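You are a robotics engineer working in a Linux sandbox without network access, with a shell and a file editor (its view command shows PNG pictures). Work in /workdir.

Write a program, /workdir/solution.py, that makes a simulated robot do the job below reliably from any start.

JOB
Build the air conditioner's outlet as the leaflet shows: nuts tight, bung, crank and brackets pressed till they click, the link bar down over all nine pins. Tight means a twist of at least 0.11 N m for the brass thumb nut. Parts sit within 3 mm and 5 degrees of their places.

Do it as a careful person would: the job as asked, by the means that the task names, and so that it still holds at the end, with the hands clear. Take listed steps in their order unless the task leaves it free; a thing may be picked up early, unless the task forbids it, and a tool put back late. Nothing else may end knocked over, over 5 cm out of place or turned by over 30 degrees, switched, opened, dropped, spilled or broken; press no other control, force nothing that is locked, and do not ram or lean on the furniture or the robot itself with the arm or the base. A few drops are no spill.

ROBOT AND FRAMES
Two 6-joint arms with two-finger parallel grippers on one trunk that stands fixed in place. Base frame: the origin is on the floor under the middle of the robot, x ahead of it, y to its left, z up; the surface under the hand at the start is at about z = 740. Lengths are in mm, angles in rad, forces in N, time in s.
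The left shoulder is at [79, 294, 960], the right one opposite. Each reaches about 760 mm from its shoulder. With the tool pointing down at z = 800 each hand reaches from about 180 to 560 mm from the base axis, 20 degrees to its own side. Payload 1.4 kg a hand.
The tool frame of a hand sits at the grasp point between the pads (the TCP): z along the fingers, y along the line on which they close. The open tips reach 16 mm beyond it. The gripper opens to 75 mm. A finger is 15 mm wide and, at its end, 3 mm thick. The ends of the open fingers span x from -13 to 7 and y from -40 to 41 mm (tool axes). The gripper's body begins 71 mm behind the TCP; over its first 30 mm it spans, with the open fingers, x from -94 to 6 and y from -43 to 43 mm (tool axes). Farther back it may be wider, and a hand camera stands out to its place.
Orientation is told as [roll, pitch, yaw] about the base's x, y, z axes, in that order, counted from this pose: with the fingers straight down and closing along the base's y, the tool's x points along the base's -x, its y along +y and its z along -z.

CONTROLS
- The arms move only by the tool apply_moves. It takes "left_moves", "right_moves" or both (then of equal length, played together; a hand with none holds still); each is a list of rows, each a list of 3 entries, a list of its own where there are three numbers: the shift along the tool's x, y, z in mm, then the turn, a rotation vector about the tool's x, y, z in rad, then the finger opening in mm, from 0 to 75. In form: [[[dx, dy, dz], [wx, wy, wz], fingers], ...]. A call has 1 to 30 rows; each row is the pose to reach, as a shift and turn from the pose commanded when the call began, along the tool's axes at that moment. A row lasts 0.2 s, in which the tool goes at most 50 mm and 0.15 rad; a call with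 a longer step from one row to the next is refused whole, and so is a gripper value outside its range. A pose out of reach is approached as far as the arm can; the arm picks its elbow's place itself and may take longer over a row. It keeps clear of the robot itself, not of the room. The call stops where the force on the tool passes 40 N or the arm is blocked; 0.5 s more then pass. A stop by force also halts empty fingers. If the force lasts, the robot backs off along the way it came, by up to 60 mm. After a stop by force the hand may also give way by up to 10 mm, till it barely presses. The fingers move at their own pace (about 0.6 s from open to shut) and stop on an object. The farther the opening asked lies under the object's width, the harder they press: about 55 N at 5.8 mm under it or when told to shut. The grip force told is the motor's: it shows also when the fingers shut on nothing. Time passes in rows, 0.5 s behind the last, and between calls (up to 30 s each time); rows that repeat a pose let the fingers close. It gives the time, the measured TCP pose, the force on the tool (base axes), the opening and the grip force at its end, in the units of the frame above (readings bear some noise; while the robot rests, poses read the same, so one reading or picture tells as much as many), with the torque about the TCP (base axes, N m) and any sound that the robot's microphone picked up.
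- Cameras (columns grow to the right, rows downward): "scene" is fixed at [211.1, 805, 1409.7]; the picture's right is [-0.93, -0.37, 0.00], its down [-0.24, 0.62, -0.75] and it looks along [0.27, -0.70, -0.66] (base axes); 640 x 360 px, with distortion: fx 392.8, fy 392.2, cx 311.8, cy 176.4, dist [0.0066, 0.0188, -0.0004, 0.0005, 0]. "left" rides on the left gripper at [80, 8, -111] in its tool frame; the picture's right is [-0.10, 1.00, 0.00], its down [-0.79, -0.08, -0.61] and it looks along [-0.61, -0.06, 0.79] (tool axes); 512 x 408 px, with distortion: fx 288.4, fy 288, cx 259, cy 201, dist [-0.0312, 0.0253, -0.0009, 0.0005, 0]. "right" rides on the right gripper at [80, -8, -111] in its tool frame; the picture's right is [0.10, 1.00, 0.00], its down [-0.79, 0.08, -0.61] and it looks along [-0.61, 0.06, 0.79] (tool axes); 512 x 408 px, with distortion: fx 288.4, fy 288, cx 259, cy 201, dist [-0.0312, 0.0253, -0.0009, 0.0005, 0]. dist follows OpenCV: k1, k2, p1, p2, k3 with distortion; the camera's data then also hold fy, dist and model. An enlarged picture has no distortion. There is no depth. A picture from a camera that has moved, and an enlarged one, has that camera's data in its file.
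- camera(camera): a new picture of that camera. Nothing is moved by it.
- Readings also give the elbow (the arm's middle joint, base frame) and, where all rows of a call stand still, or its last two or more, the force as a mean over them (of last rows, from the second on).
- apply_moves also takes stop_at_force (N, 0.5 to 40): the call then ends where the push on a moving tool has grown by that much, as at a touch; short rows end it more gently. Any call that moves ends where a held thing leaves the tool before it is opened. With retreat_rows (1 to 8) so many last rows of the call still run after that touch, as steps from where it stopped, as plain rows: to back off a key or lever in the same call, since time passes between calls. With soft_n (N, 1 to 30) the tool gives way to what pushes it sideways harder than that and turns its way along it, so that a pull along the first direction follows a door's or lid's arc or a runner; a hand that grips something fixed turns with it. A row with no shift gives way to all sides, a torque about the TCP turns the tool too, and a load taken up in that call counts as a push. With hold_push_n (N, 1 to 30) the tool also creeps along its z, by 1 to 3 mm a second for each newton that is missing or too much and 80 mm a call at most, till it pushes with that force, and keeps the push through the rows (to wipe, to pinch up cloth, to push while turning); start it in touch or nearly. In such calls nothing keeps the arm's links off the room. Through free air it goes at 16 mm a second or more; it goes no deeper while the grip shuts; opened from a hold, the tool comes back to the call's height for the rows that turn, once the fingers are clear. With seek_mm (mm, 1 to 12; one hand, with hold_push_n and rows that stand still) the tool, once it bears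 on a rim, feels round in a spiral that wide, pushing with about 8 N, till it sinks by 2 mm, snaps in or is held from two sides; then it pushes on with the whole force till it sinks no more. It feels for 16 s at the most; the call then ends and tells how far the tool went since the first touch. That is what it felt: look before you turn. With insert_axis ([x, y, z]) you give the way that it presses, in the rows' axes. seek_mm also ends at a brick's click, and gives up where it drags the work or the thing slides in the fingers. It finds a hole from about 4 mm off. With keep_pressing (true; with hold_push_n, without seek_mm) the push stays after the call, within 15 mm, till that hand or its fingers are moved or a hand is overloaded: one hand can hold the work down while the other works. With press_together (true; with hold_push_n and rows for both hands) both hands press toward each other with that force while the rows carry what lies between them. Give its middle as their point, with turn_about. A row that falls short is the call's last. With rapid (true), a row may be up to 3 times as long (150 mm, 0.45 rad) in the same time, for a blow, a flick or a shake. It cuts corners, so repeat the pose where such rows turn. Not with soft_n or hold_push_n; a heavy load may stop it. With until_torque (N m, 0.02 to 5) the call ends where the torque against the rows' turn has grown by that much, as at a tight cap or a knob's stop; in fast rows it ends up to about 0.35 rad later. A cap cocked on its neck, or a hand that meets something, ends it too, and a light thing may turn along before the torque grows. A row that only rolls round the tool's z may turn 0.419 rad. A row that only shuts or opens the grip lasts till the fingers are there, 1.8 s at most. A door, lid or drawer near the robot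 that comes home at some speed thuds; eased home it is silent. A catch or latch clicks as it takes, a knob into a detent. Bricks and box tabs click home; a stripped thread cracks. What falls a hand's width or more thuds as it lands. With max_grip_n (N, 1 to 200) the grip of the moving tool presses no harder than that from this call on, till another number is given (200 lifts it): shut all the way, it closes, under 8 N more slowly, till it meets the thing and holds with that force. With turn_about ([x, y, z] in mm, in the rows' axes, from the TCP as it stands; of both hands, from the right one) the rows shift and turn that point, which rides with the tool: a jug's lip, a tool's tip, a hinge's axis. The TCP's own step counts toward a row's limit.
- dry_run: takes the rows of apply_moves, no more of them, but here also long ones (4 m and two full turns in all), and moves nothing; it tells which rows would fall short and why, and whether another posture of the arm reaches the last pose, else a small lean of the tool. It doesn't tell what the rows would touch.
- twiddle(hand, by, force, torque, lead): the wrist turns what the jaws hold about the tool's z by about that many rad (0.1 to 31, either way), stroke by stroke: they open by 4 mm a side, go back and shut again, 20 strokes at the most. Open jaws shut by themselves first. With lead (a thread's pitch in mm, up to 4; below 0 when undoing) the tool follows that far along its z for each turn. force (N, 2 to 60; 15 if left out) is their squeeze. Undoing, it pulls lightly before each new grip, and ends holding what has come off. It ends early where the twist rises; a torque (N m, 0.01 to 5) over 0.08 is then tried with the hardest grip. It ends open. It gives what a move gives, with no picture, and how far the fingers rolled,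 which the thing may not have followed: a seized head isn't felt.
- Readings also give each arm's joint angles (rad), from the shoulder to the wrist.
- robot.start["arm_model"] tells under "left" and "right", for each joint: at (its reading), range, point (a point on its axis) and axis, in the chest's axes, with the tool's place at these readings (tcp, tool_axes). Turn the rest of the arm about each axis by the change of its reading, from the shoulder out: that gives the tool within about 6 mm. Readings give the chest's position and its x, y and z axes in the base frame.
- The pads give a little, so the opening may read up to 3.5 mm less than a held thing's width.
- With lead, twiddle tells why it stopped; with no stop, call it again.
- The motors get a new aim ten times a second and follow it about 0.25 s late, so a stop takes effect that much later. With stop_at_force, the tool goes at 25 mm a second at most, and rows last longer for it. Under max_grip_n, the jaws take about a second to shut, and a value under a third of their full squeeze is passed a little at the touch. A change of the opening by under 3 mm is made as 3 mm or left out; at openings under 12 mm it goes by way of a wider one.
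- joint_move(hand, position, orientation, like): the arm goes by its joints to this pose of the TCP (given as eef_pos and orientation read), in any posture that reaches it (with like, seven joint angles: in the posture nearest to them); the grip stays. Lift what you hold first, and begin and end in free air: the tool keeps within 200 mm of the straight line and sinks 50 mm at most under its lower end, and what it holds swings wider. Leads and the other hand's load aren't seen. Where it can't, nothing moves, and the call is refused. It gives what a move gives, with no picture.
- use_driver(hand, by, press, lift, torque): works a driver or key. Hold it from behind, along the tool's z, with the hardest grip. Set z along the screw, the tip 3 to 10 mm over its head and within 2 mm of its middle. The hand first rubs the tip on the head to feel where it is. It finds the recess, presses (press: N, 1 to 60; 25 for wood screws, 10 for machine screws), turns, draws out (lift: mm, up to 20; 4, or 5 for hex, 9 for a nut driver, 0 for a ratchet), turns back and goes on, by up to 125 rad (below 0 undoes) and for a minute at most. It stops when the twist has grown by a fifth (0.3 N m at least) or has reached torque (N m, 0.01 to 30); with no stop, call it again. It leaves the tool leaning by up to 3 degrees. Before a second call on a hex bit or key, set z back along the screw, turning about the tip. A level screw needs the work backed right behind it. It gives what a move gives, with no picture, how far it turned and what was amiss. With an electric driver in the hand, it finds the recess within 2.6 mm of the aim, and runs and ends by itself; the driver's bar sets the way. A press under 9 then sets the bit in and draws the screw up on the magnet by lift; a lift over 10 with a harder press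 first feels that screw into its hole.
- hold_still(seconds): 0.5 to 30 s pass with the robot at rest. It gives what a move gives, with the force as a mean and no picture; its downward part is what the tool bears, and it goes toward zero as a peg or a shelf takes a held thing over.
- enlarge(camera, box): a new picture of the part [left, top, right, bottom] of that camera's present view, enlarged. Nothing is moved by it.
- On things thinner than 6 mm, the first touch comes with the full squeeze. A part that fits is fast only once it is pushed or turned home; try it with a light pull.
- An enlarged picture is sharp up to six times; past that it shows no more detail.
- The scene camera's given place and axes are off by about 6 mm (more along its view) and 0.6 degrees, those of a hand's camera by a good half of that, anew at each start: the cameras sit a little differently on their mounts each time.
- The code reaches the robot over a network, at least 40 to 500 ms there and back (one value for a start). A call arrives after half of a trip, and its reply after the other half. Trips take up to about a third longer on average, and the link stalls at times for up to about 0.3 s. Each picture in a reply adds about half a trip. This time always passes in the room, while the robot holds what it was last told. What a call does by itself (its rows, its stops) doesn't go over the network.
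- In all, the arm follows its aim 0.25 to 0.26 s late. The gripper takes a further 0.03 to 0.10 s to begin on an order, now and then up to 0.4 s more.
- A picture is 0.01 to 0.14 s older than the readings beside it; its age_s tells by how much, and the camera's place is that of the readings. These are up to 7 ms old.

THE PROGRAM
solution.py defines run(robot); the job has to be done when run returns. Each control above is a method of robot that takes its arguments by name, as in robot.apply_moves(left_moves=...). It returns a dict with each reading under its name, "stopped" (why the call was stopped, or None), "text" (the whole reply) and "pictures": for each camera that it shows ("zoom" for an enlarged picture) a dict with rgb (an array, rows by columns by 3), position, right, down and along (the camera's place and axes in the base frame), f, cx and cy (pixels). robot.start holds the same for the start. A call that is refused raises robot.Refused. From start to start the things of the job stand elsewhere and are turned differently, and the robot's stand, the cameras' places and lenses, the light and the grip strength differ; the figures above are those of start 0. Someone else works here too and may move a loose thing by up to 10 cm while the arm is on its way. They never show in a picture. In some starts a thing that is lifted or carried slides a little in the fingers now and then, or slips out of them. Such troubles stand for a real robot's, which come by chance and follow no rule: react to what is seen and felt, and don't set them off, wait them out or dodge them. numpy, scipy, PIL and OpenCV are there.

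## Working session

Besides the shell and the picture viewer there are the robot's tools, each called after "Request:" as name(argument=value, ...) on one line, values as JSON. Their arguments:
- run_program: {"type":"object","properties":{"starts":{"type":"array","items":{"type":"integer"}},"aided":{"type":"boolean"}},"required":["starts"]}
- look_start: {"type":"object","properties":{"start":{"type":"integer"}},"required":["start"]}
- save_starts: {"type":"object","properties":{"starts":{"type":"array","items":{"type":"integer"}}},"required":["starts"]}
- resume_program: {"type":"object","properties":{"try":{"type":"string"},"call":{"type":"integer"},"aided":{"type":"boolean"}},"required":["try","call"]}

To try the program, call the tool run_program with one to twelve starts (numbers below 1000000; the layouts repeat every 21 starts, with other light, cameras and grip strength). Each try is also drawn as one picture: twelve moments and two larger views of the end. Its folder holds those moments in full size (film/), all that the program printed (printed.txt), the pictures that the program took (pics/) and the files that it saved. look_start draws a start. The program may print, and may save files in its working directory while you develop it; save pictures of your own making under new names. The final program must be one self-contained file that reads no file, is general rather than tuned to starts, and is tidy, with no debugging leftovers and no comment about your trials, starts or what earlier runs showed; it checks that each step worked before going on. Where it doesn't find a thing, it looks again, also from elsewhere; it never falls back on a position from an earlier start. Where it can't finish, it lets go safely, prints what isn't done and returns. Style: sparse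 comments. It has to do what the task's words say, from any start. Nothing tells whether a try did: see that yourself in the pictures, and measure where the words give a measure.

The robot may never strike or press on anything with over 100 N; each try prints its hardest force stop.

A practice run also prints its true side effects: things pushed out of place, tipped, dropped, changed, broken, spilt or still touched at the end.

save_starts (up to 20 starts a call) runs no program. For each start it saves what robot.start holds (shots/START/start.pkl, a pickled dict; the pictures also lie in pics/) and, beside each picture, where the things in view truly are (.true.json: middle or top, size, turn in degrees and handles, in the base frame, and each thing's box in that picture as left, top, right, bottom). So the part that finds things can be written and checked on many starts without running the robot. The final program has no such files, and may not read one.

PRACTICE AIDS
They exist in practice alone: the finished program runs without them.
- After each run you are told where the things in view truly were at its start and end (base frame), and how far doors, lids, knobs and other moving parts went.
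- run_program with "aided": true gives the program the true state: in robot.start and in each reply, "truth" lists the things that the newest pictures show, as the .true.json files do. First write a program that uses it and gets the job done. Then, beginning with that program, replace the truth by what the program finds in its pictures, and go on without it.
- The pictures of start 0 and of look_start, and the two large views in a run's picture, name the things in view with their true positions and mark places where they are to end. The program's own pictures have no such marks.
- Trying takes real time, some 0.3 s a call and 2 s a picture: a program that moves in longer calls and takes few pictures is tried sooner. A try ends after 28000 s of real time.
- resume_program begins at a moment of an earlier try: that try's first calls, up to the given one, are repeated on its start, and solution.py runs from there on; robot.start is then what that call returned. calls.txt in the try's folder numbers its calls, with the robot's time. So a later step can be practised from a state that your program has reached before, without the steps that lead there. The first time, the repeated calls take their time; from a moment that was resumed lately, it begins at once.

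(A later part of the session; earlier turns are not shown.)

```bash
cd /workdir && cat src/scene.py
```

```text
# ---------------------------------------------------------------- finding things

GRID_X, GRID_Y, CELL = np.arange(60, 1000, 4.0), np.arange(-720, 800, 4.0), 4.0
Blob = collections.namedtuple('Blob', 'p mm patch middle known')


def colours(view, white):
    hue, sat, val = cv2.split(cv2.cvtColor((view.img / white).astype(np.float32), cv2.COLOR_RGB2HSV))
    hue = (hue + 30) % 360 - 30
    out = np.zeros(hue.shape, np.uint8)
    out[(sat < 0.1) | (sat < 0.25) & (hue > 15) & (hue < 105)] = PALE
    out[(hue >= 105) & (hue < 180) & (sat >= 0.1) & (sat < 0.4)] = MAT
    out[(val < 0.3) & (out != MAT) | (val < 0.23)] = DARK
    out[(hue > 17) & (hue < 40) & (sat > 0.3) & (val > 0.2)] = WOOD
    for colour, lo, hi, least in ((BRASS, 34, 60, 0.6), (ORANGE, 15, 34, 0.65), (RED, -15, 15, 0.5), (BLUE, 200, 230, 0.45)):
        out[(hue >= lo) & (hue < hi) & (sat > least) & (val > 0.08)] = colour
    return out


def plan_view(views, masks, z):
    """For each cell of the plane at height z, the share of the pictures whose mask covers it."""
    pts = np.stack(np.meshgrid(GRID_X, GRID_Y, [z], indexing='ij'), -1)[:, :, 0]
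    share, weight = np.zeros((2,) + pts.shape[:2], np.float32)
    for view, mask in zip(views, masks):
        local = apply(inv(view.T), pts)
        uv = view.pixels(local)
        w = view.free(uv) * (local[..., 2] > 30) * (100 / np.linalg.norm(local, axis=2)) ** 3
        share += w * sample(mask.astype(np.float32), uv)
        weight += w
    return share / (weight + 1e-5)


def oblongs(share, length, width, most):
    """Places and headings at which an oblong of that size stands out."""
    n = int(math.hypot(length, width) / 2 / CELL) + 7
    x, y = np.meshgrid(*[np.arange(-n, n + 1) * CELL] * 2, indexing='ij')
    yaws = np.arange(0, math.pi, min(5 * DEG, width / length))
    worth = []
    for a in yaws:
        out = np.maximum(np.abs(x * math.cos(a) + y * math.sin(a)) - length / 2,
                         np.abs(y * math.cos(a) - x * math.sin(a)) - width / 2)
        inside, ring = out < 0, (out > 4) & (out < 22)
        worth.append(cv2.filter2D(share, -1, inside / inside.sum() - ring / ring.sum(), borderType=cv2.BORDER_CONSTANT))
    which, worth = np.argmax(worth, 0), np.max(worth, 0)
    peaks = np.argwhere((worth == cv2.dilate(worth, disc(12))) & (worth > 0.25))
    peaks = sorted(map(tuple, peaks), key=lambda p: -worth[p])[:most]
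    return [shift(GRID_X[i], GRID_Y[j]) @ rot_z(yaws[which[i, j]]) for i, j in peaks]


def level_pivot(kind, T):
    return pose(kind.middle, T[:3, :3].T)


class Scene:
    """What lies where, as far as the pictures have shown it."""

    def __init__(self, belief):
        self.belief, self.things, self.white, self.base = belief, [], {}, None
        self.bare, self.strange = np.zeros((2, len(GRID_X), len(GRID_Y)), bool)
        self.outline = oblong(GRID_X[0], GRID_X[-1], GRID_Y[0], GRID_Y[-1])
        self.mistaken = []

    def all(self, kind):
        return [t for t in self.things if t.kind is kind]

    def loose(self, kind):
        return [t for t in self.all(kind) if t.seat is None and not t.held]

    def forget(self, thing):
        self.belief.forget(thing)
        if thing in self.things:
            self.things.remove(thing)

    def standing(self, but=None):
        for thing in self.things:
            if thing.seat is not None and thing is not but:
                thing.T = self.base.T @ thing.seat
        return [t for t in self.things if not t.held and t is not but]

    def paint(self, view):
        if view.colours is None:
            white = self.white.get(view.hand)
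            view.colours = colours(view, np.percentile(view.img[~view.blocked], 93, axis=0) if white is None else white)
        return view.colours

    def screens(self, view, thing, T):
        """The other things that may hide some of this one."""
        found = [(BEAM, np.eye(4))] * bool(min(view.T[0, 3], T[0, 3]) < 200)
        tool = view.T @ inv(self.belief.mount(view.hand))
        ray = apply(T, thing.kind.middle) - view.T[:3, 3]
        for other in self.standing(thing) + [t for t in [view.load] if t and t.held and t is not thing]:
            To = tool @ other.T if other.held else other.T
            d = apply(To, other.kind.middle) - view.T[:3, 3]
            beside = np.linalg.norm(d - ray * np.clip(d @ ray / (ray @ ray), 0, 1))
            if beside < other.kind.radius + thing.kind.radius and other.kind is not LEAFLET:
                found.append((other.kind.shape, To))
        return found

    def weigh(self, view, thing):
        view.T = self.belief.camera(view)
        self.paint(view)
        found = self.belief.match(view, thing, () if thing.held else self.screens(view, thing, thing.T))
        found.shown = found.amount > 8
        found.worth = found.score if found.shown and found.surprise < 60 else -1.0
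        return found

    def see(self, view, thing, least=0.55, slip=None):
        """Refines the thing's pose on this picture, if it shows there about as expected or has slipped that far."""
        found = self.weigh(view, thing)
        if slip and found.worth < 0.85:
            origin = np.zeros(3) if thing.held else None
            with self.belief.trial():
                self.belief.loosen(thing, slip, origin)
                wider = self.weigh(view, thing)
            if wider.worth > max(found.worth + 0.1, least, 0.6):
                self.belief.loosen(thing, slip, origin)
                found = wider
        found.good = found.worth >= least
        if found.good:
            self.belief.accept(view, found)
        return found

    def find_large(self, kind, views, least=0.4):
        thing = (self.all(kind) + [Thing(kind)])[0]
        masks = []
        for view in views:
            view.T = self.belief.camera(view)
            mask = (self.paint(view) == kind.colour) & self.telling(view, kind.colour)
            for other in self.standing(thing):
                if other.kind.colour == kind.colour and (other.kind is not LEAFLET or kind is not BASE):
                    mask &= ~silhouette(other.kind.shape.solids, view, other.T, 3)
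            masks.append(mask)
        aloft = kind in (BAR, LOUVRE)
        rest = TABLE + 15 * aloft
        length, width = (420, 130) if kind is LEAFLET else (kind.high - kind.low)[:2]
        share = plan_view(views, masks, rest + (0 if kind is LEAFLET else min(kind.high[2], 15) / 2))
        if kind is LEAFLET:
            share = cv2.morphologyEx(share, cv2.MORPH_CLOSE, disc(4))
        places = oblongs(share, length, width, 3)
        laid = [t.T for t in self.all(BAR) + self.all(LOUVRE)]
        if kind is RACK and laid:
            between = shift(*np.mean(laid, 0)[:2, 3]) @ rot_z(heading(laid[0]))
            places = [T for T in places if gap(T, between)[0] < 110] + [between]
        spread = (25, 25, 2, 2, 2, 4) if kind is LEAFLET else (14, 4, 5, 1.5, 1, 2) if aloft else (20, 20, 1.5, 0.5, 0.5, 4)
        best = None
        for place in places:
            for flip in range(360 // kind.turn % 2 + 1):
                T = raised(place, rest) @ rot_z(flip * math.pi) @ shift(y=-width / 2 * (kind is LEAFLET))
                if thing.T is not None and kind.turn == 360 and T[:3, 0] @ thing.T[:3, 0] < 0 and not aloft:
                    continue
                shown = sorted(views, key=lambda v: -silhouette(kind.shape.solids, v, T)[~v.blocked].sum())[:2]
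                candidate, agree, amount = Thing(kind), 0.0, 0.0
                with self.belief.trial():
                    self.belief.put(candidate, T, spread, T)
                    for view in shown:
                        found = self.belief.match(view, candidate, self.screens(view, thing, T))
                        agree, amount = agree + found.score * found.amount, amount + found.amount
                        if found.score > 0.5:
                            self.belief.accept(view, found)
                if agree / (amount + 10) > least:
                    least, best = agree / (amount + 10), candidate.T
            if least > 0.8:
                break
        if best is None:
            return None
        if aloft or kind is LEAFLET:
            self.belief.put(thing, best, (6, 4, 4, 1.5, 1, 1.5), best)
        else:
            self.belief.put(thing, shift(*best[:2, 3], TABLE) @ rot_z(heading(best)), (10, 10, 0.2, 0.05, 0.05, 2))
        if thing not in self.things:
            self.things.append(thing)
        thing.worth = least
        return thing

    def beneath(self, p):
        """The things that parts can rest on, each with how far p lies within its outline."""
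        boards = [t for t in self.things if t.kind in BOARDS]
        return [(t, (t.kind.high - np.abs(apply(inv(t.T), p)))[:2].min()) for t in boards]

    def floors(self, p):
        """The heights that a part near p may rest at, each with the height of the surface around it."""
        found, covered = [], False
        for thing, inside in self.beneath(p):
            x, y, _ = apply(inv(thing.T), p)
            top = TABLE + BOARDS[thing.kind]
            covered |= inside > 15
            if inside > -15:
                found.append((top, top))
                found += [(TABLE + z, top) for hx, hy, r, z in HOLLOWS.get(thing.kind, ())
                          if math.hypot(x - hx, y - hy) < r + 14]
        return found + [(TABLE, TABLE)] * (not covered)

    def inside(self, p):
        return cv2.pointPolygonTest(np.float32(self.outline), (float(p[0]), float(p[1])), True)

    def table(self):
        cells = np.zeros(self.bare.shape, np.uint8)
        cv2.fillConvexPoly(cells, np.int32((self.outline - (GRID_X[0], GRID_Y[0])) / CELL)[:, ::-1], 1)
        return cv2.erode(cells, disc(1)) > 0

    def telling(self, view, colour):
        """The pixels at which a part of that colour would stand out."""
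        mask = ~view.blocked
        if colour in (PALE, DARK):
            p = view.on_plane(np.stack(np.meshgrid(np.arange(view.w), np.arange(view.h)), -1), TABLE)
            if colour == PALE:
                mask &= sample(np.pad(self.table(), 1).astype(np.uint8), (p[..., 1::-1] - (GRID_Y[0], GRID_X[0])) / CELL + 1) > 0
            mask &= ~silhouette(BEAM.solids, view, np.eye(4), view.f[0] / 30)
        return mask

    def blobs(self, view, colour, but=None):
        """Patches of that colour, of a part's size, that no known thing accounts for."""
        paint, known = self.paint(view), self.telling(view, colour)
        for other in self.standing(but):
            if other.kind.colour == colour:
                known &= ~silhouette(other.kind.shape.solids, view, other.T, view.f[0] / (25 if other.kind is LEAFLET else 110))
        mask = ((paint == colour) & known).astype(np.uint8)
        if colour == PALE:
            mask = cv2.morphologyEx(mask, cv2.MORPH_OPEN, disc(1 + view.f[0] / 700))
        mask = cv2.morphologyEx(mask, cv2.MORPH_CLOSE, disc(view.f[0] / 280))
        n, index, stats, middles = cv2.connectedComponentsWithStats(mask)
        found = []
        for i in np.flatnonzero(stats[1:, 4] > 20) + 1:
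            p = view.on_plane(middles[i], TABLE + (35 if colour == DARK else 10))
            mm = apply(inv(view.T), p)[2] / view.f[0]
            near = mm * view.f[0] < 650 and self.inside(p) > -20 and shoulder_distance(nearest_hand(p), p) < 780
            if near and 70 < stats[i, 4] * mm * mm < 3500 and stats[i, 2:4].max() * mm < 100:
                away = cv2.distanceTransform((index != i).astype(np.uint8), cv2.DIST_L2, 3)
                ground = [MAT] + [t.kind.colour for t, inside in self.beneath(p) if inside > -40 and t.kind.colour != colour]
                around = (away > 3) & (away < 4 + 8 / mm) & known
                if around.any() and np.isin(paint[around], ground).mean() > 0.3:
                    found.append(Blob(p, mm, index == i, middles[i], known))
        return found

    def identify(self, view, kind, blob, thing=None):
        """The pose of such a part that best explains the patch."""
        cut, uv = view.window(blob.middle, 1.5 * kind.radius / blob.mm, 56)
        target = sample(blob.patch.astype(np.float32), uv) > 0.5
        known = view.free(uv, 0) & (sample(blob.known.astype(np.float32), uv) > 0.5)

        def centre(mask):
            return np.argwhere(mask).mean(0)[::-1] if mask.any() else vec(28, 28)

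        def overlap(T, surface):
            mask = silhouette(kind.shape.solids, cut, T, floor=surface) & known
            return (mask & target).sum() / max((mask | target).sum(), 1), centre(mask)

        def guess(rest, yaw, floor, surface):
            z = floor + apply(rest, kind.middle)[2]
            T = shift(*view.on_plane(blob.middle, z)[:2], floor) @ rot_z(yaw * DEG) @ rest
            T = pose(cut.on_plane(aim, z) - cut.on_plane(overlap(T, surface)[1], z)) @ T
            bonus = 0.1 * min(blob.mm + 0.2, 1) * (rest[2, 2] > 0.99 and kind not in (CRANK, BRACKET))
            return overlap(T, surface)[0] + bonus, bonus, T, (rest, yaw, floor, surface)

        aim = centre(target)
        guesses = [guess(rest, yaw, *floor) for rest in kind.rests
                   for floor in self.floors(view.on_plane(blob.middle, TABLE + 8 + apply(rest, kind.middle)[2]))
                   for yaw in range(0, (kind.turn or 1) if abs(rest[2, 2]) > 0.99 else 360, 20)]
        guesses.sort(key=lambda g: -g[0])
        best, tried = None, []
        screens = self.screens(view, thing or Thing(kind), guesses[0][2])
        for share, bonus, T, (rest, yaw, floor, surface) in guesses:
            if share < max(0.4, guesses[0][0] - 0.2) or len(tried) == 8:
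                break
            if any(np.abs(T[:3, 1:] - other[:3, 1:]).max(0) @ (1, 1, 0.15) < 0.55 for other in tried):
                continue
            tried.append(T)
            spins = kind.turn or abs(T[2, 2]) < 0.9
            T = max((guess(rest, yaw + d * bool(spins), floor, surface) for d in (0, -7, 7)), key=lambda g: g[0])[2]
            reaches = [r for r in (14, 9, 6, 4) if r < 3.5 / blob.mm] + [3, 2, 2]
            found = fit(kind.shape, [view], T, (3, 3, 1.5, 1.5, 1.5, 10 if spins else 0.1), level_pivot(kind, T), reaches,
                        dark=kind.dark, screens=screens)
            found.worth = overlap(found.T, surface)[0] + 0.6 * found.score + bonus
            found.rest, found.floor = rest, floor
            if best is None or found.worth > best.worth:
                best = found
        return best

    def find_small(self, views, kinds=SMALL):
        """Adds the parts that are still missing."""
        for view in views:
            view.T = self.belief.camera(view)
        for colour in sorted({k.colour for k in kinds if len(self.all(k)) < k.count}):
            patches = [(view, blob) for view in views for blob in self.blobs(view, colour)]
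            finds = []
            for view, blob in sorted(patches, key=lambda vb: vb[1].mm):
                if any(f.worth > 1.3 and (silhouette(k.shape.solids, view, f.T) & blob.patch).sum() > 0.3 * blob.patch.sum()
                       for k, f in finds):
                    continue
                for kind in (k for k in kinds if k.colour == colour and len(self.all(k)) < k.count):
                    found = self.identify(view, kind, blob)
                    if found and found.score > 0.5 and self.inside(found.T[:3, 3]) > -8:
                        found.worth -= 0.002 * max(gap(found.T, self.base.T)[0] - 520, 0)
                        finds += [(kind, found)] * bool(found.worth > 0.9)
            for kind, found in sorted(finds, key=lambda kf: -kf[1].worth):
                thing = Thing(kind, found.T)
                taken = [t.middle() for t in self.standing() if t.kind in SMALL and t.kind.colour == colour]
                taken += [p for k, p in self.mistaken if k is kind and found.worth < 1.25]
                if len(self.all(kind)) < kind.count and all(np.linalg.norm((thing.middle() - p)[:2]) > 0.8 * kind.radius + 8
                                                            for p in taken):
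                    thing.worth = found.worth
                    self.things.append(thing)

    def gone(self, view, thing):
        """Whether the picture shows the thing's place without it."""
        mask = silhouette(thing.kind.shape.solids, view, thing.T)
        whole, (u, v) = mask.sum(), view.project(thing.middle())
        if not (0 < u < view.w and 0 < v < view.h and whole > 40):
            return False
        mask &= ~view.blocked
        for shape, T in self.screens(view, thing, thing.T):
            if T[2, 3] + shape.corners[:, 2].max() > TABLE + 26:
                mask &= ~silhouette(shape.solids[1:] if shape is BASE.shape else shape.solids, view, T)
        near = silhouette(thing.kind.shape.solids, view, thing.T, view.f[0] / 30 * (thing.kind in SMALL))
        return mask.sum() > 0.7 * whole and (near & (self.paint(view) == thing.kind.colour)).sum() < 0.2 * whole

    def review(self, view):
        """Brings the scene up to date with one wide picture."""
        for board in [t for t in self.things if t.kind in (BASE, VANE_BLOCK, PARTS_BLOCK)]:
            if (silhouette(board.kind.shape.solids[:1], view, board.T) & ~view.blocked).sum() > 6000:
                self.see(view, board, 0.7)
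        for thing in [t for kind in SMALL for t in self.loose(kind) if self.gone(view, t)]:
            self.forget(thing)
        self.find_small([view])

    def examine(self, view, thing):
        """Finds out anew, from a close picture, how a small part lies."""
        kind = thing.kind
        blobs = [b for b in self.blobs(view, kind.colour, thing) if np.linalg.norm((b.p - thing.middle())[:2]) < kind.radius + 25]
        finds = [f for f in (self.identify(view, kind, b, thing) for b in blobs) if f and f.worth > 0.95]
        spin = 4 if kind.turn or abs(thing.T[2, 2]) < 0.9 else 0.1
        ways, least = [(thing.T, (6, 6, 1.5, 2, 2, 1.5 * spin), 0.0)], 0.72
        if finds:
            found = max(finds, key=lambda f: f.worth - 0.01 * gap(f.T, thing.T)[0])
            turn = found.T @ inv(found.rest)
            flat = shift(*turn[:2, 3], found.floor) @ rot_z(heading(turn)) @ found.rest
            stands = found.rest[2, 2] > 0.99
            spin, least, thing.worth = 0.1 if stands and not kind.turn else 4, 0.55, found.worth
            ways = [(flat, (4, 4, 0.4, 0.4, 0.4, spin) if stands else (4, 4, 0.7, 1.5, 1.5, spin), 0.07),
                    (found.T, (4, 4, 4, 8, 8, spin), 0.0)]
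        if kind is MOTOR:
            ways += [(T @ rot_z(math.pi), *rest) for T, *rest in ways]
        scores = []
        for T, spread, bonus in ways:
            with self.belief.trial():
                self.belief.put(thing, T, spread)
                scores.append(self.see(view, thing, 0).score + bonus)
        self.belief.put(thing, *ways[np.argmax(scores)][:2])
        return self.see(view, thing, least).good

    def study(self, views):
        """Makes what it can of a set of pictures."""
        for view in views:
            if self.base is None:
                self.base = self.find_large(BASE, [view], 0.75)
                if self.base:
                    self.see(view, self.base)
        if self.base is None:
            return
        plates = {v: silhouette(BASE.shape.solids[:1], v, self.base.T) for v in views}
        for view in sorted(views, key=lambda v: -plates[v].sum()):
            view.T = self.belief.camera(view)
            plate = silhouette(BASE.shape.solids[:1], view, self.base.T) & ~view.blocked
            if plate.sum() > 2500 and self.see(view, self.base, 0.8).good and view.hand not in self.white:
                plate = silhouette(BASE.shape.solids[:1], view, self.base.T) & ~view.blocked
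                self.white[view.hand] = np.percentile(view.img[plate], 70, axis=0)
            view.colours = None
        self.bare |= plan_view(views, [self.paint(v) == MAT for v in views], TABLE) > 0.6
        cells = np.argwhere(cv2.morphologyEx(self.bare.astype(np.uint8), cv2.MORPH_OPEN, disc(3)))
        if len(cells):
            self.outline = cv2.boxPoints(cv2.minAreaRect(np.float32(cells * CELL + (GRID_X[0], GRID_Y[0]))))
        for kind in (LOUVRE, BAR, VANE_BLOCK, PARTS_BLOCK, RACK, LEAFLET):
            if not self.all(kind) and self.find_large(kind, views):
                for view in views:
                    self.see(view, self.all(kind)[0], 0.7)
        covered = plan_view(views, [~np.isin(self.paint(v), (MAT, DARK, 0)) for v in views], TABLE + 8) > 0.8
        self.find_small(views)
        covered = covered.astype(np.uint8)
        for thing in self.standing():
            cells = (apply(thing.T, thing.kind.shape.corners)[:, :2] - (GRID_X[0], GRID_Y[0])) / CELL
            hull = cv2.convexHull(np.int32(cells[:, ::-1]))
            cv2.fillConvexPoly(covered, hull, 0)
            cv2.polylines(covered, [hull], True, 0, 12)
        self.strange |= (cv2.morphologyEx(covered, cv2.MORPH_OPEN, disc(4)) > 0) & self.table()
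```

```bash
cd /workdir && cat src/parts.py src/belief.py
```

```text
# ---------------------------------------------------------------- what the things look like

ACROSS = rot_z(math.pi / 2) @ rot_x(math.pi / 2)
RAIL_Y, RAIL_TOP = 13.0, 15.0
VANE_X = [-185.0 + 40 * i for i in range(8)]
STUD_X = (132.0, 184.0)
MOTOR_X = 158.0
DRAIN = (-20.0, 42.0)
SOCKETS = ((-195.0, -39.0), (195.0, -39.0))
MOTOR_HOLE = (45.0, 0.0)
BAR_HOLES = [-171.5 + 40 * i for i in range(8)] + [171.5]
VANE_NESTS = [(x, y) for x in (-120, -40, 40, 120) for y in (-22, 22)]


def base_shape():
    solids = [block(-205, 205, -63, 63.3, 3.9, 4.2), block(-205, 111.9, 2, 24, 4.2, RAIL_TOP),
              block(-205, 111.7, 60.2, 63.35, 4.2, 22.4), rod(9.1, 4.2, 13.1, DRAIN)]
    holes = [level(circle(4.3, 16, (x, RAIL_Y)), RAIL_TOP) for x in VANE_X] + [level(circle(5.2, 20, DRAIN), 13.1)]
    for x, y in SOCKETS:
        solids.append(block(x - 9, x + 9, y - 15.9, y + 15.9, 4.2, 15, 2))
        holes.append(level(oblong(x - 4.3, x + 4.3, y - 10.3, y + 10.3), 15))
    for x in STUD_X:
        solids += [rod(5.9, 4.2, 22, (x, RAIL_Y)), turned([(2.55, 22), (2.55, 37), (2.0, 37.9)], (x, RAIL_Y))]
    return Shape(solids, holes, 2.5)


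def vane_shape():
    blade = np.array([[21.3, 12.1], [21.3, 55.6], [1.9, 55.6], [-22.8, 43.7], [-24.85, 39.5], [-24.85, 19.2],
                      [-19.9, 12.1]])
    return Shape([turned([(2.7, 0), (3.88, 1.3), (3.88, 9.85)]), rod(9, 9.85, 11.85), moved(ACROSS, slab(blade, -1.24, 1.24)),
                  rod(4.6, 52.4, 55.8, (0, 17)), turned([(2.18, 55.8), (2.18, 64.1), (0.5, 67)], (0, 17))], step=1.2)


def crank_shape():
    return Shape([rod(6.5, 0, 35), block(-4.7, 4.7, 0, 21.6, 29.2, 34.99, 4),
                  turned([(2.2, 35), (2.2, 43), (0.6, 46)], (0, 17))], step=1)


def bracket_shape():
    tenon = [level(oblong(d - 4, 4 - d, d - 10, 10 - d), z) for d, z in ((1.35, 0), (0, 1.3), (0, 10.25))]
    prongs = [[level(oblong(d - 5.9, 5.9 - d, y + d - 4.8, y + 4.8 - d), z) for d, z in ((0, 22.2), (0, 32.9), (2.1, 35))]
              for y in (10.2, -10.2)]
    return Shape([tenon, block(-5.9, 5.9, -15, 15, 10.25, 22.2)] + prongs, step=1)


def motor_shape():
    round_end, square_end = oblong(-33, 33, -6.9, 6.9, 6), oblong(-33, 33, -6.9, 6.9, 3)
    plate = np.vstack([round_end[:5], square_end[5:15], round_end[15:]])
    return Shape([rod(14.1, 0, 18.2), slab(plate, 18.2, 19.4), rod(4.4, 19.4, 20.5),
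                  turned([(2.5, 20.5), (2.5, 30.4), (1.9, 31)])],
                 [level(circle(3.3, 16, (x, 0)), 19.4) for x in (-26, 26)], step=1)


def bung_shape():
    return Shape([turned([(3.9, 0), (4.95, 1.1), (4.95, 7.5)]), turned([(8.5, 7.5), (8.5, 17.6), (7.5, 18.6)])], step=1)


def nut_shape():
    return Shape([rod(6.3, 0, 4.75), turned([(9.92, 4.75), (9.92, 13.05), (9.2, 14)])], [level(circle(2.8, 16), 14)], step=1)


def bar_shape():
    blocks = [block(x - 11.7, x + 11.7, -6.9, 6.9, 4.9, 10.6) for x in (-111.5, -31.5, 48.5)]
    return Shape([block(-180, 180, -7, 7, 0, 4.9, 3.5)] + blocks,
                 [level(circle(2.93, 16, (x, 0)), 4.9) for x in BAR_HOLES])


def louvre_shape():
    y = np.linspace(1, -1, 9)
    section = np.vstack([np.column_stack([21 * y, 1.1 + 7.5 * (1 - y * y)]), [[-21, 0], [21, 0]]])
    return Shape([moved(ACROSS, slab(section, -186, 186)), block(186, 203, -5, 5, 0, 6), block(-203, -186, -5, 5, 0, 6)])


def rack_shape():
    return Shape([block(-150, 150, -62, 62, 0, 7.5)] + [block(x - 2.5, x + 2.5, -60, 60, 7.5, 18) for x in (-120, 120)],
                 step=4)


def vane_block_shape():
    return Shape([block(-150, 150, -45, 45, 0, 15)], [level(circle(4.4, 16, p), 15) for p in VANE_NESTS], step=3)


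def parts_block_shape():
    holes = [circle(5.5, 16, (-115, 25)), circle(14.8, 24, MOTOR_HOLE)]
    holes += [oblong(104.5, 125.5, y - 4.5, y + 4.5) for y in (-25, 25)]
    return Shape([block(-150, 150, -52, 52, 0, 15, 2.5), rod(2.4, 15, 25, (-115, -25))],
                 [level(h, 15) for h in holes], step=3)


def finger_solids(opening):
    """Each finger as tip, middle and root, in the tool's axes."""
    solids = []
    for side in (1, -1):
        def ring(z, x0, x1, y0, y1):
            return level(oblong(x0, x1, *sorted(side * (opening / 2 + 0.14 + y) for y in (y0, y1))), z)
        knee, middle = ring(-11.4, -26.2, 6.8, 0, 7.5), ring(-33, -49.1, 7.3, 2.6, 16)
        solids += [[knee, ring(15, -6.3, 7, 0, 2.7), ring(16, -3.1, 5.6, 0, 2.4)], [middle, knee],
                   [ring(-54, -84, 7.5, 4, 25), middle]]
    return solids


def gripper_solids(opening):
    reach = max(opening / 2 + 28, 44)
    return finger_solids(opening) + [block(-96, 8, -reach, reach, -72, -52), block(-96, 8, -46, 46, -92, -72)]


def leaflet_shape():
    return Shape([moved(rot_x(-29 * DEG), block(-210, 210, 0, 1, 0, 297))], step=8)


BEAM = Shape([block(-80, 165, y, y + 43, 793, 853) for y in range(-430, 430, 43)], step=500)
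MAT, DARK, PALE, WOOD, BRASS, ORANGE, RED, BLUE = range(1, 9)


class Kind:
    """A sort of thing. ups are the directions in it that can point up when it is at rest, turn is the
    angle after which it looks the same (0: round), and blur and scale_blur tell how far one
    picture's fit may be off (mm and degrees; share of the distance)."""

    def __init__(self, name, shape, colour, count=1, ups=((0, 0, 1),), turn=360, dark=0,
                 blur=(0.1, 0.1, 0.1, 0.7, 0.7, 0.5), scale_blur=0.006):
        self.name, self.shape, self.colour, self.count, self.turn = name, shape, colour, count, turn
        self.blur, self.scale_blur, self.dark = vec(*blur), scale_blur, dark
        self.low, self.high = shape.corners.min(0), shape.corners.max(0)
        self.middle, self.radius = (self.low + self.high) / 2, np.linalg.norm(self.high - self.low) / 2
        self.rests = [self.set_down(pose(R=Rotation.align_vectors([UP], [unit(vec(*up))])[0].as_matrix())) for up in ups]

    def set_down(self, R):
        """The pose with that turn in which it rests over the origin."""
        return shift(*-apply(R, self.middle)[:2], -apply(R, self.shape.corners)[:, 2].min()) @ R


LARGE = dict(blur=(0.12, 0.12, 0.12, 0.06, 0.06, 0.03), scale_blur=0.001)
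LONG = dict(blur=(0.1, 0.1, 0.1, 0.15, 0.15, 0.03), scale_blur=0.001)
ROUGH = dict(blur=(0.5, 0.5, 0.5, 0.2, 0.2, 0.2))
ANY_WAY = ((0, 0, 1), (1, 0, 0), (0, 0, -1))
BASE = Kind('base', base_shape(), PALE, **LARGE)
LEAFLET = Kind('leaflet', leaflet_shape(), PALE, blur=(3, 3, 3, 1, 1, 1), scale_blur=0.02)
RACK = Kind('rack', rack_shape(), WOOD, turn=180, **ROUGH)
VANE_BLOCK = Kind('vane block', vane_block_shape(), WOOD, turn=180, blur=(0.2, 0.2, 0.2, 0.1, 0.1, 0.1), scale_blur=0.003)
PARTS_BLOCK = Kind('parts block', parts_block_shape(), WOOD, **ROUGH)
BAR = Kind('link bar', bar_shape(), BLUE, **LONG)
LOUVRE = Kind('louvre', louvre_shape(), PALE, turn=180, **LONG)
BUNG = Kind('bung', bung_shape(), RED, ups=ANY_WAY, turn=0)
MOTOR = Kind('motor', motor_shape(), PALE)
NUT = Kind('nut', nut_shape(), BRASS, 2, ANY_WAY, turn=0)
CRANK = Kind('crank', crank_shape(), ORANGE,
             ups=[(0, 0, 1)] + [(math.sin(a * DEG), math.cos(a * DEG), 0) for a in (96, -96, 60, -60, 30, -30, 0)])
VANE = Kind('vane', vane_shape(), DARK, 8, ((0, 0, 1), (1, -0.05, 0.12), (-1, -0.05, 0.12)), dark=1)
BRACKET = Kind('bracket', bracket_shape(), PALE, 2, ANY_WAY + ((0, 1, 0),), turn=180)
SMALL = (BUNG, NUT, CRANK, BRACKET, MOTOR, VANE)
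KINDS = SMALL + (BASE, LEAFLET, RACK, VANE_BLOCK, PARTS_BLOCK, BAR, LOUVRE)
BOARDS = {BASE: 4.2, RACK: 7.5, VANE_BLOCK: 15.0, PARTS_BLOCK: 15.0}
HOLLOWS = {VANE_BLOCK: [(x, y, 6, 5.0) for x, y in VANE_NESTS],
           PARTS_BLOCK: [(-115, 25, 7, 7.5), (*MOTOR_HOLE, 15, 4.0), (115, 25, 10, 4.7), (115, -25, 10, 4.7)]}


class Thing:
    def __init__(self, kind, T=None):
        self.kind, self.T, self.worth = kind, T, 0.0
        self.held = self.lodged = self.fast = False
        self.seat = None

    def middle(self):
        return apply(self.T, self.kind.middle)


# The leaflet's steps: the part, its places on the base, and how far it goes in from the first touch.
STEPS = ((BUNG, [shift(*DRAIN, 5.6)], 7.5),
         (MOTOR, [shift(MOTOR_X, RAIL_Y, 3.9)], 15.8),
         (NUT, [shift(x, RAIL_Y, 23.3) for x in STUD_X], 14.6),
         (CRANK, [shift(MOTOR_X, RAIL_Y, 25.6)], 9.3),
         (VANE, [shift(x, RAIL_Y, 5) for x in VANE_X[3::-1]], 10.0),
         (VANE, [shift(x, RAIL_Y, 5) for x in VANE_X[:3:-1]], 10.0),
         (BAR, [shift(-13.5, RAIL_Y + 17, 60.8)], 11.2),
         (BRACKET, [shift(x, y, 4.7) for x, y in SOCKETS], 10.3),
         (LOUVRE, [shift(0, SOCKETS[0][1], 26.9)], 12.8))


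# ---------------------------------------------------------------- where the hands and things truly are

LINK_MASS = (1.0, 1.0, 0.4, 0.35, 0.9)
LINK_CENTRE = ((0, 0, 132), (-50, 0, 120), (0, 0, 60), (0, 0, 20), (15, 0, 70))
JOINT_AXIS = (2, 1, 1, 1, 0, 2)


def joint_lines(hand, q):
    F = frames(hand, q)
    return F, np.array([f[:3, 3] for f in F[:6]]), np.array([f[:3, k] for f, k in zip(F, JOINT_AXIS)])


def weight_torque(hand, q):
    F, points, axes = joint_lines(hand, q)
    torque = np.zeros(6)
    for i, (mass, centre) in enumerate(zip(LINK_MASS, LINK_CENTRE)):
        arm = apply(F[i + 1], centre) - points[:i + 2]
        torque[:i + 2] += 9.81e-3 * mass * (arm[:, 0] * axes[:i + 2, 1] - arm[:, 1] * axes[:i + 2, 0])
    return torque


def about(point, x):
    """A small motion x, given in the room's axes about point."""
    return pose(point) @ exp(x) @ pose(-point)


def carried(R, origin, p):
    """How p moves with a small motion that is given in the axes R about origin."""
    return np.block([[R, np.cross(R.T, p - origin).T], [np.zeros((3, 3)), R]])


class Belief:
    """One Kalman filter over the joints' errors, the camera mounts and the poses of the things.

    A joint's error is an offset, a sag under weight, a once-a-turn ripple and a local rest that
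    fades as the arm moves on; the arm's foot may be off as well."""

    SIZE = 42
    LOCAL, ROOT, MOUNT = slice(24, 30), slice(30, 36), slice(36, 42)
    LOCAL_SPREAD, KEEP = vec(0.08, 0.07, 0.09, 0.15, 0.15, 0.15) * DEG, vec(0.88, 0.96, 0.97, 0.96, 0.93, 0.93)
    MEAN = np.concatenate([vec(0, 0.4, -0.3, 1, 0, 0) * DEG, vec(0, 0.02, 0.1, 0.3, 0.75, 0.2) * DEG, np.zeros(18),
                           vec(0, 0, 0.5, 0, -0.65, 0) * MM_DEG, np.zeros(6)])
    SPREAD = np.concatenate([vec(0.35, 0.2, 0.2, 2, 1.3, 2.3) * DEG, vec(0, 0.02, 0.03, 0.08, 0.2, 0.8) * DEG,
                             np.full(12, 0.12 * DEG), LOCAL_SPREAD, vec(12, 10, 2, 0.15, 0.15, 0.3) * MM_DEG,
                             vec(3.5, 2.5, 4, 0.3, 0.3, 0.3) * MM_DEG])

    def __init__(self, start):
        self.told = {hand: inv(read_pose(hand, start)) @ camera_pose(start['pictures'][hand]) for hand in SIDE}
        self.first = {hand: i * self.SIZE for i, hand in enumerate(SIDE)}
        self.x = np.concatenate([self.MEAN, self.MEAN, np.zeros(len(SMALL))])
        self.P = np.diag(np.concatenate([self.SPREAD, self.SPREAD, np.full(len(SMALL), 0.01)]) ** 2)
        self.q = {hand: read_joints(hand, start) for hand in SIDE}
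        self.things = []
        for hand, q in self.q.items():
            T = forward(hand, q)
            J = self.hand_motion(hand, q, T[:3, 3])[:3]
            J[:, self.part(hand, self.MOUNT)] = 0
            S, noise = J @ self.P @ J.T, np.eye(3) * 4.0 ** 2
            self.learn(J, S + noise, T[:3, 3] - (T @ self.error(hand, q))[:3, 3], 0)

    def part(self, hand, which=slice(0, SIZE)):
        return slice(self.first[hand] + which.start, self.first[hand] + which.stop)

    def fade(self, hand, q):
        return math.exp(-np.linalg.norm(q - self.q[hand]) / 0.6)

    def terms(self, hand, q):
        return np.array([np.ones(6), weight_torque(hand, q), np.sin(q), np.cos(q), np.full(6, self.fade(hand, q))])

    def flex(self, hand):
        """How far the links bend about each joint, per N m."""
        return np.maximum(self.x[self.part(hand, slice(6, 12))], 0)

    def error(self, hand, q):
        """The true tool pose in the axes of the pose that is read."""
        x = self.x[self.part(hand)]
        dq = (self.terms(hand, q) * x[:30].reshape(5, 6)).sum(0)
        return inv(forward(hand, q)) @ about(root(hand), x[self.ROOT]) @ forward(hand, q + dq)

    def mount(self, hand):
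        return exp(self.x[self.part(hand, self.MOUNT)]) @ self.told[hand]

    def camera(self, view):
        return view.read @ self.error(view.hand, view.q) @ self.mount(view.hand)

    def move_to(self, hand, q):
        keep = self.fade(hand, q) * self.KEEP
        k = self.part(hand, self.LOCAL)
        self.x[k] *= keep
        self.P[k] *= keep[:, None]
        self.P[:, k] *= keep
        self.P[k, k] += np.diag(self.LOCAL_SPREAD ** 2) * (1 - keep ** 2)
        self.q[hand] = q

    def slot(self, thing):
        i = len(self.x) + 6 * self.things.index(thing)
        return slice(i, i + 6)

    def put(self, thing, T, spread, axes=None, on=None):
        """Forgets what was known of the thing's pose; with on, the new one is known from that thing's."""
        if thing not in self.things:
            self.things.append(thing)
            self.P = np.pad(self.P, (0, 6))
        k, F = self.slot(thing), np.eye(len(self.P))
        F[k] = 0
        if on:
            F[k, self.slot(on)] = carried(np.eye(3), on.T[:3, 3], T[:3, 3])
        self.P = F @ self.P @ F.T
        thing.T = T
        self.loosen(thing, spread, axes=axes)

    def forget(self, thing):
        if thing in self.things:
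            self.P = np.delete(np.delete(self.P, self.slot(thing), 0), self.slot(thing), 1)
            self.things.remove(thing)

    @contextlib.contextmanager
    def trial(self):
        """What is learnt meanwhile is forgotten afterwards."""
        x, P, things, poses = self.x.copy(), self.P.copy(), list(self.things), [t.T for t in self.things]
        try:
            yield
        finally:
            self.x, self.P, self.things = x, P, things
            for thing, T in zip(things, poses):
                thing.T = T

    def loosen(self, thing, spread, origin=None, axes=None):
        k = self.slot(thing)
        p = thing.T[:3, 3]
        J = carried(np.eye(3) if axes is None else axes[:3, :3], p if origin is None else origin, p)
        self.P[k, k] += J @ np.diag((np.asarray(spread) * MM_DEG) ** 2) @ J.T

    def reframe(self, thing, hand, q, tool, taken):
        """A held thing's pose is kept in the tool's axes, any other in the room's."""
        self.move_to(hand, q)
        world = thing.T if taken else tool @ thing.T
        J = self.hand_motion(hand, q, world[:3, 3])
        J[:, self.part(hand, self.MOUNT)] = 0
        k, R = self.slot(thing), np.kron(np.eye(2), tool[:3, :3])
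        F = np.eye(len(self.P))
        F[k] = R.T @ (F[k] - J) if taken else R @ F[k] + J
        self.P = F @ self.P @ F.T
        thing.T, thing.held = (inv(tool) @ world if taken else world), taken
        self.rescale(thing.kind)

    def rescale(self, kind):
        """How large a small part seems depends on how it is lit and what lies behind it."""
        if kind in SMALL:
            k = 2 * self.SIZE + SMALL.index(kind)
            self.x[k] = self.P[k] = self.P[:, k] = 0
            self.P[k, k] = (0.015 if kind is VANE else 0.01) ** 2

    def lift_along_ray(self, thing, hand, tool, rise):
        """Moves a held part along the camera's line of sight, so that it looks the same but is higher."""
        ray = thing.middle() - self.mount(hand)[:3, 3]
        share = rise / min(tool[2, :3] @ ray, -0.4 * np.linalg.norm(ray))
        thing.T = pose(share * ray) @ thing.T
        self.x[2 * self.SIZE + SMALL.index(thing.kind)] -= share

    def hand_motion(self, hand, q, p):
        """How a point p that rides with the camera moves as each unknown changes."""
        F, points, axes = joint_lines(hand, q)
        joint = np.vstack([np.cross(axes, p - points).T, axes.T])
        J = np.zeros((6, len(self.P)))
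        J[:, self.part(hand)] = np.hstack([joint * t for t in self.terms(hand, q)] +
                                          [carried(np.eye(3), root(hand), p), carried(F[6][:3, :3], F[6][:3, 3], p)])
        return J

    def learn(self, J, S, motion, cov):
        K = self.P @ J.T @ np.linalg.inv(S)
        step = K @ motion
        self.P -= K @ (S - cov) @ K.T
        self.P = (self.P + self.P.T) / 2
        self.x += step[:len(self.x)]
        for thing in self.things:
            thing.T = about(thing.T[:3, 3], step[self.slot(thing)]) @ thing.T

    def match(self, view, thing, screens=()):
        """Fits the thing in the picture; the result goes to accept if it is good."""
        if thing.held:
            view.T = self.mount(view.hand)
            J = np.zeros((6, len(self.P)))
            J[:, self.part(view.hand, self.MOUNT)] = -carried(np.eye(3), np.zeros(3), thing.T[:3, 3])
        else:
            view.T = self.camera(view)
            J = -self.hand_motion(view.hand, view.q, thing.T[:3, 3])
        J[:, self.slot(thing)] = np.eye(6)
        T, ray = thing.T, thing.middle() - view.T[:3, 3]
        if thing.kind in SMALL:
            scale = 2 * self.SIZE + SMALL.index(thing.kind)
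            T, J[:3, scale] = pose(ray * self.x[scale]) @ T, ray
        S = J @ self.P @ J.T + np.diag((thing.kind.blur * MM_DEG) ** 2)
        S[:3, :3] += np.outer(ray, ray) * thing.kind.scale_blur ** 2
        pivot = pose(R=thing.T[:3, :3].T)
        tint = None if view.colours is None else view.colours == thing.kind.colour
        found = locate(thing.kind.shape, view, T, S, pivot, tint, dark=thing.kind.dark, screens=screens)
        found.update = J, S, log(inv(T @ pivot) @ found.T @ pivot), found.cov
        found.surprise = found.update[2] @ np.linalg.solve(S, found.update[2])
        view.T = self.camera(view)
        return found

    def accept(self, view, found):
        self.learn(*found.update)
        view.T = self.camera(view)

    def match_fingers(self, hand, views):
        """Finds the camera's true mount from the fingers in its pictures."""
        J = np.zeros((6, len(self.P)))
        J[:, self.part(hand, self.MOUNT)] = -np.eye(6)
        for view in views:
            tips = Shape([s for s in finger_solids(view.opening) if s[0][0, 2] > -40], step=1.5)
            tips.keep((tips.points[:, 2] > -28) & (np.abs(tips.points[:, 2] + 11.4) > 0.05))
            view.T = self.mount(hand)
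            view.blocked[:] = False
            S = J @ self.P @ J.T + np.diag((0.08 * MM_DEG) ** 2)
            found = locate(tips, view, np.eye(4), S, np.eye(4), dark=1, outline=True)
            if found.score < 0.5:
                return False
            self.learn(J, S, log(found.T), found.cov)
        return True
```

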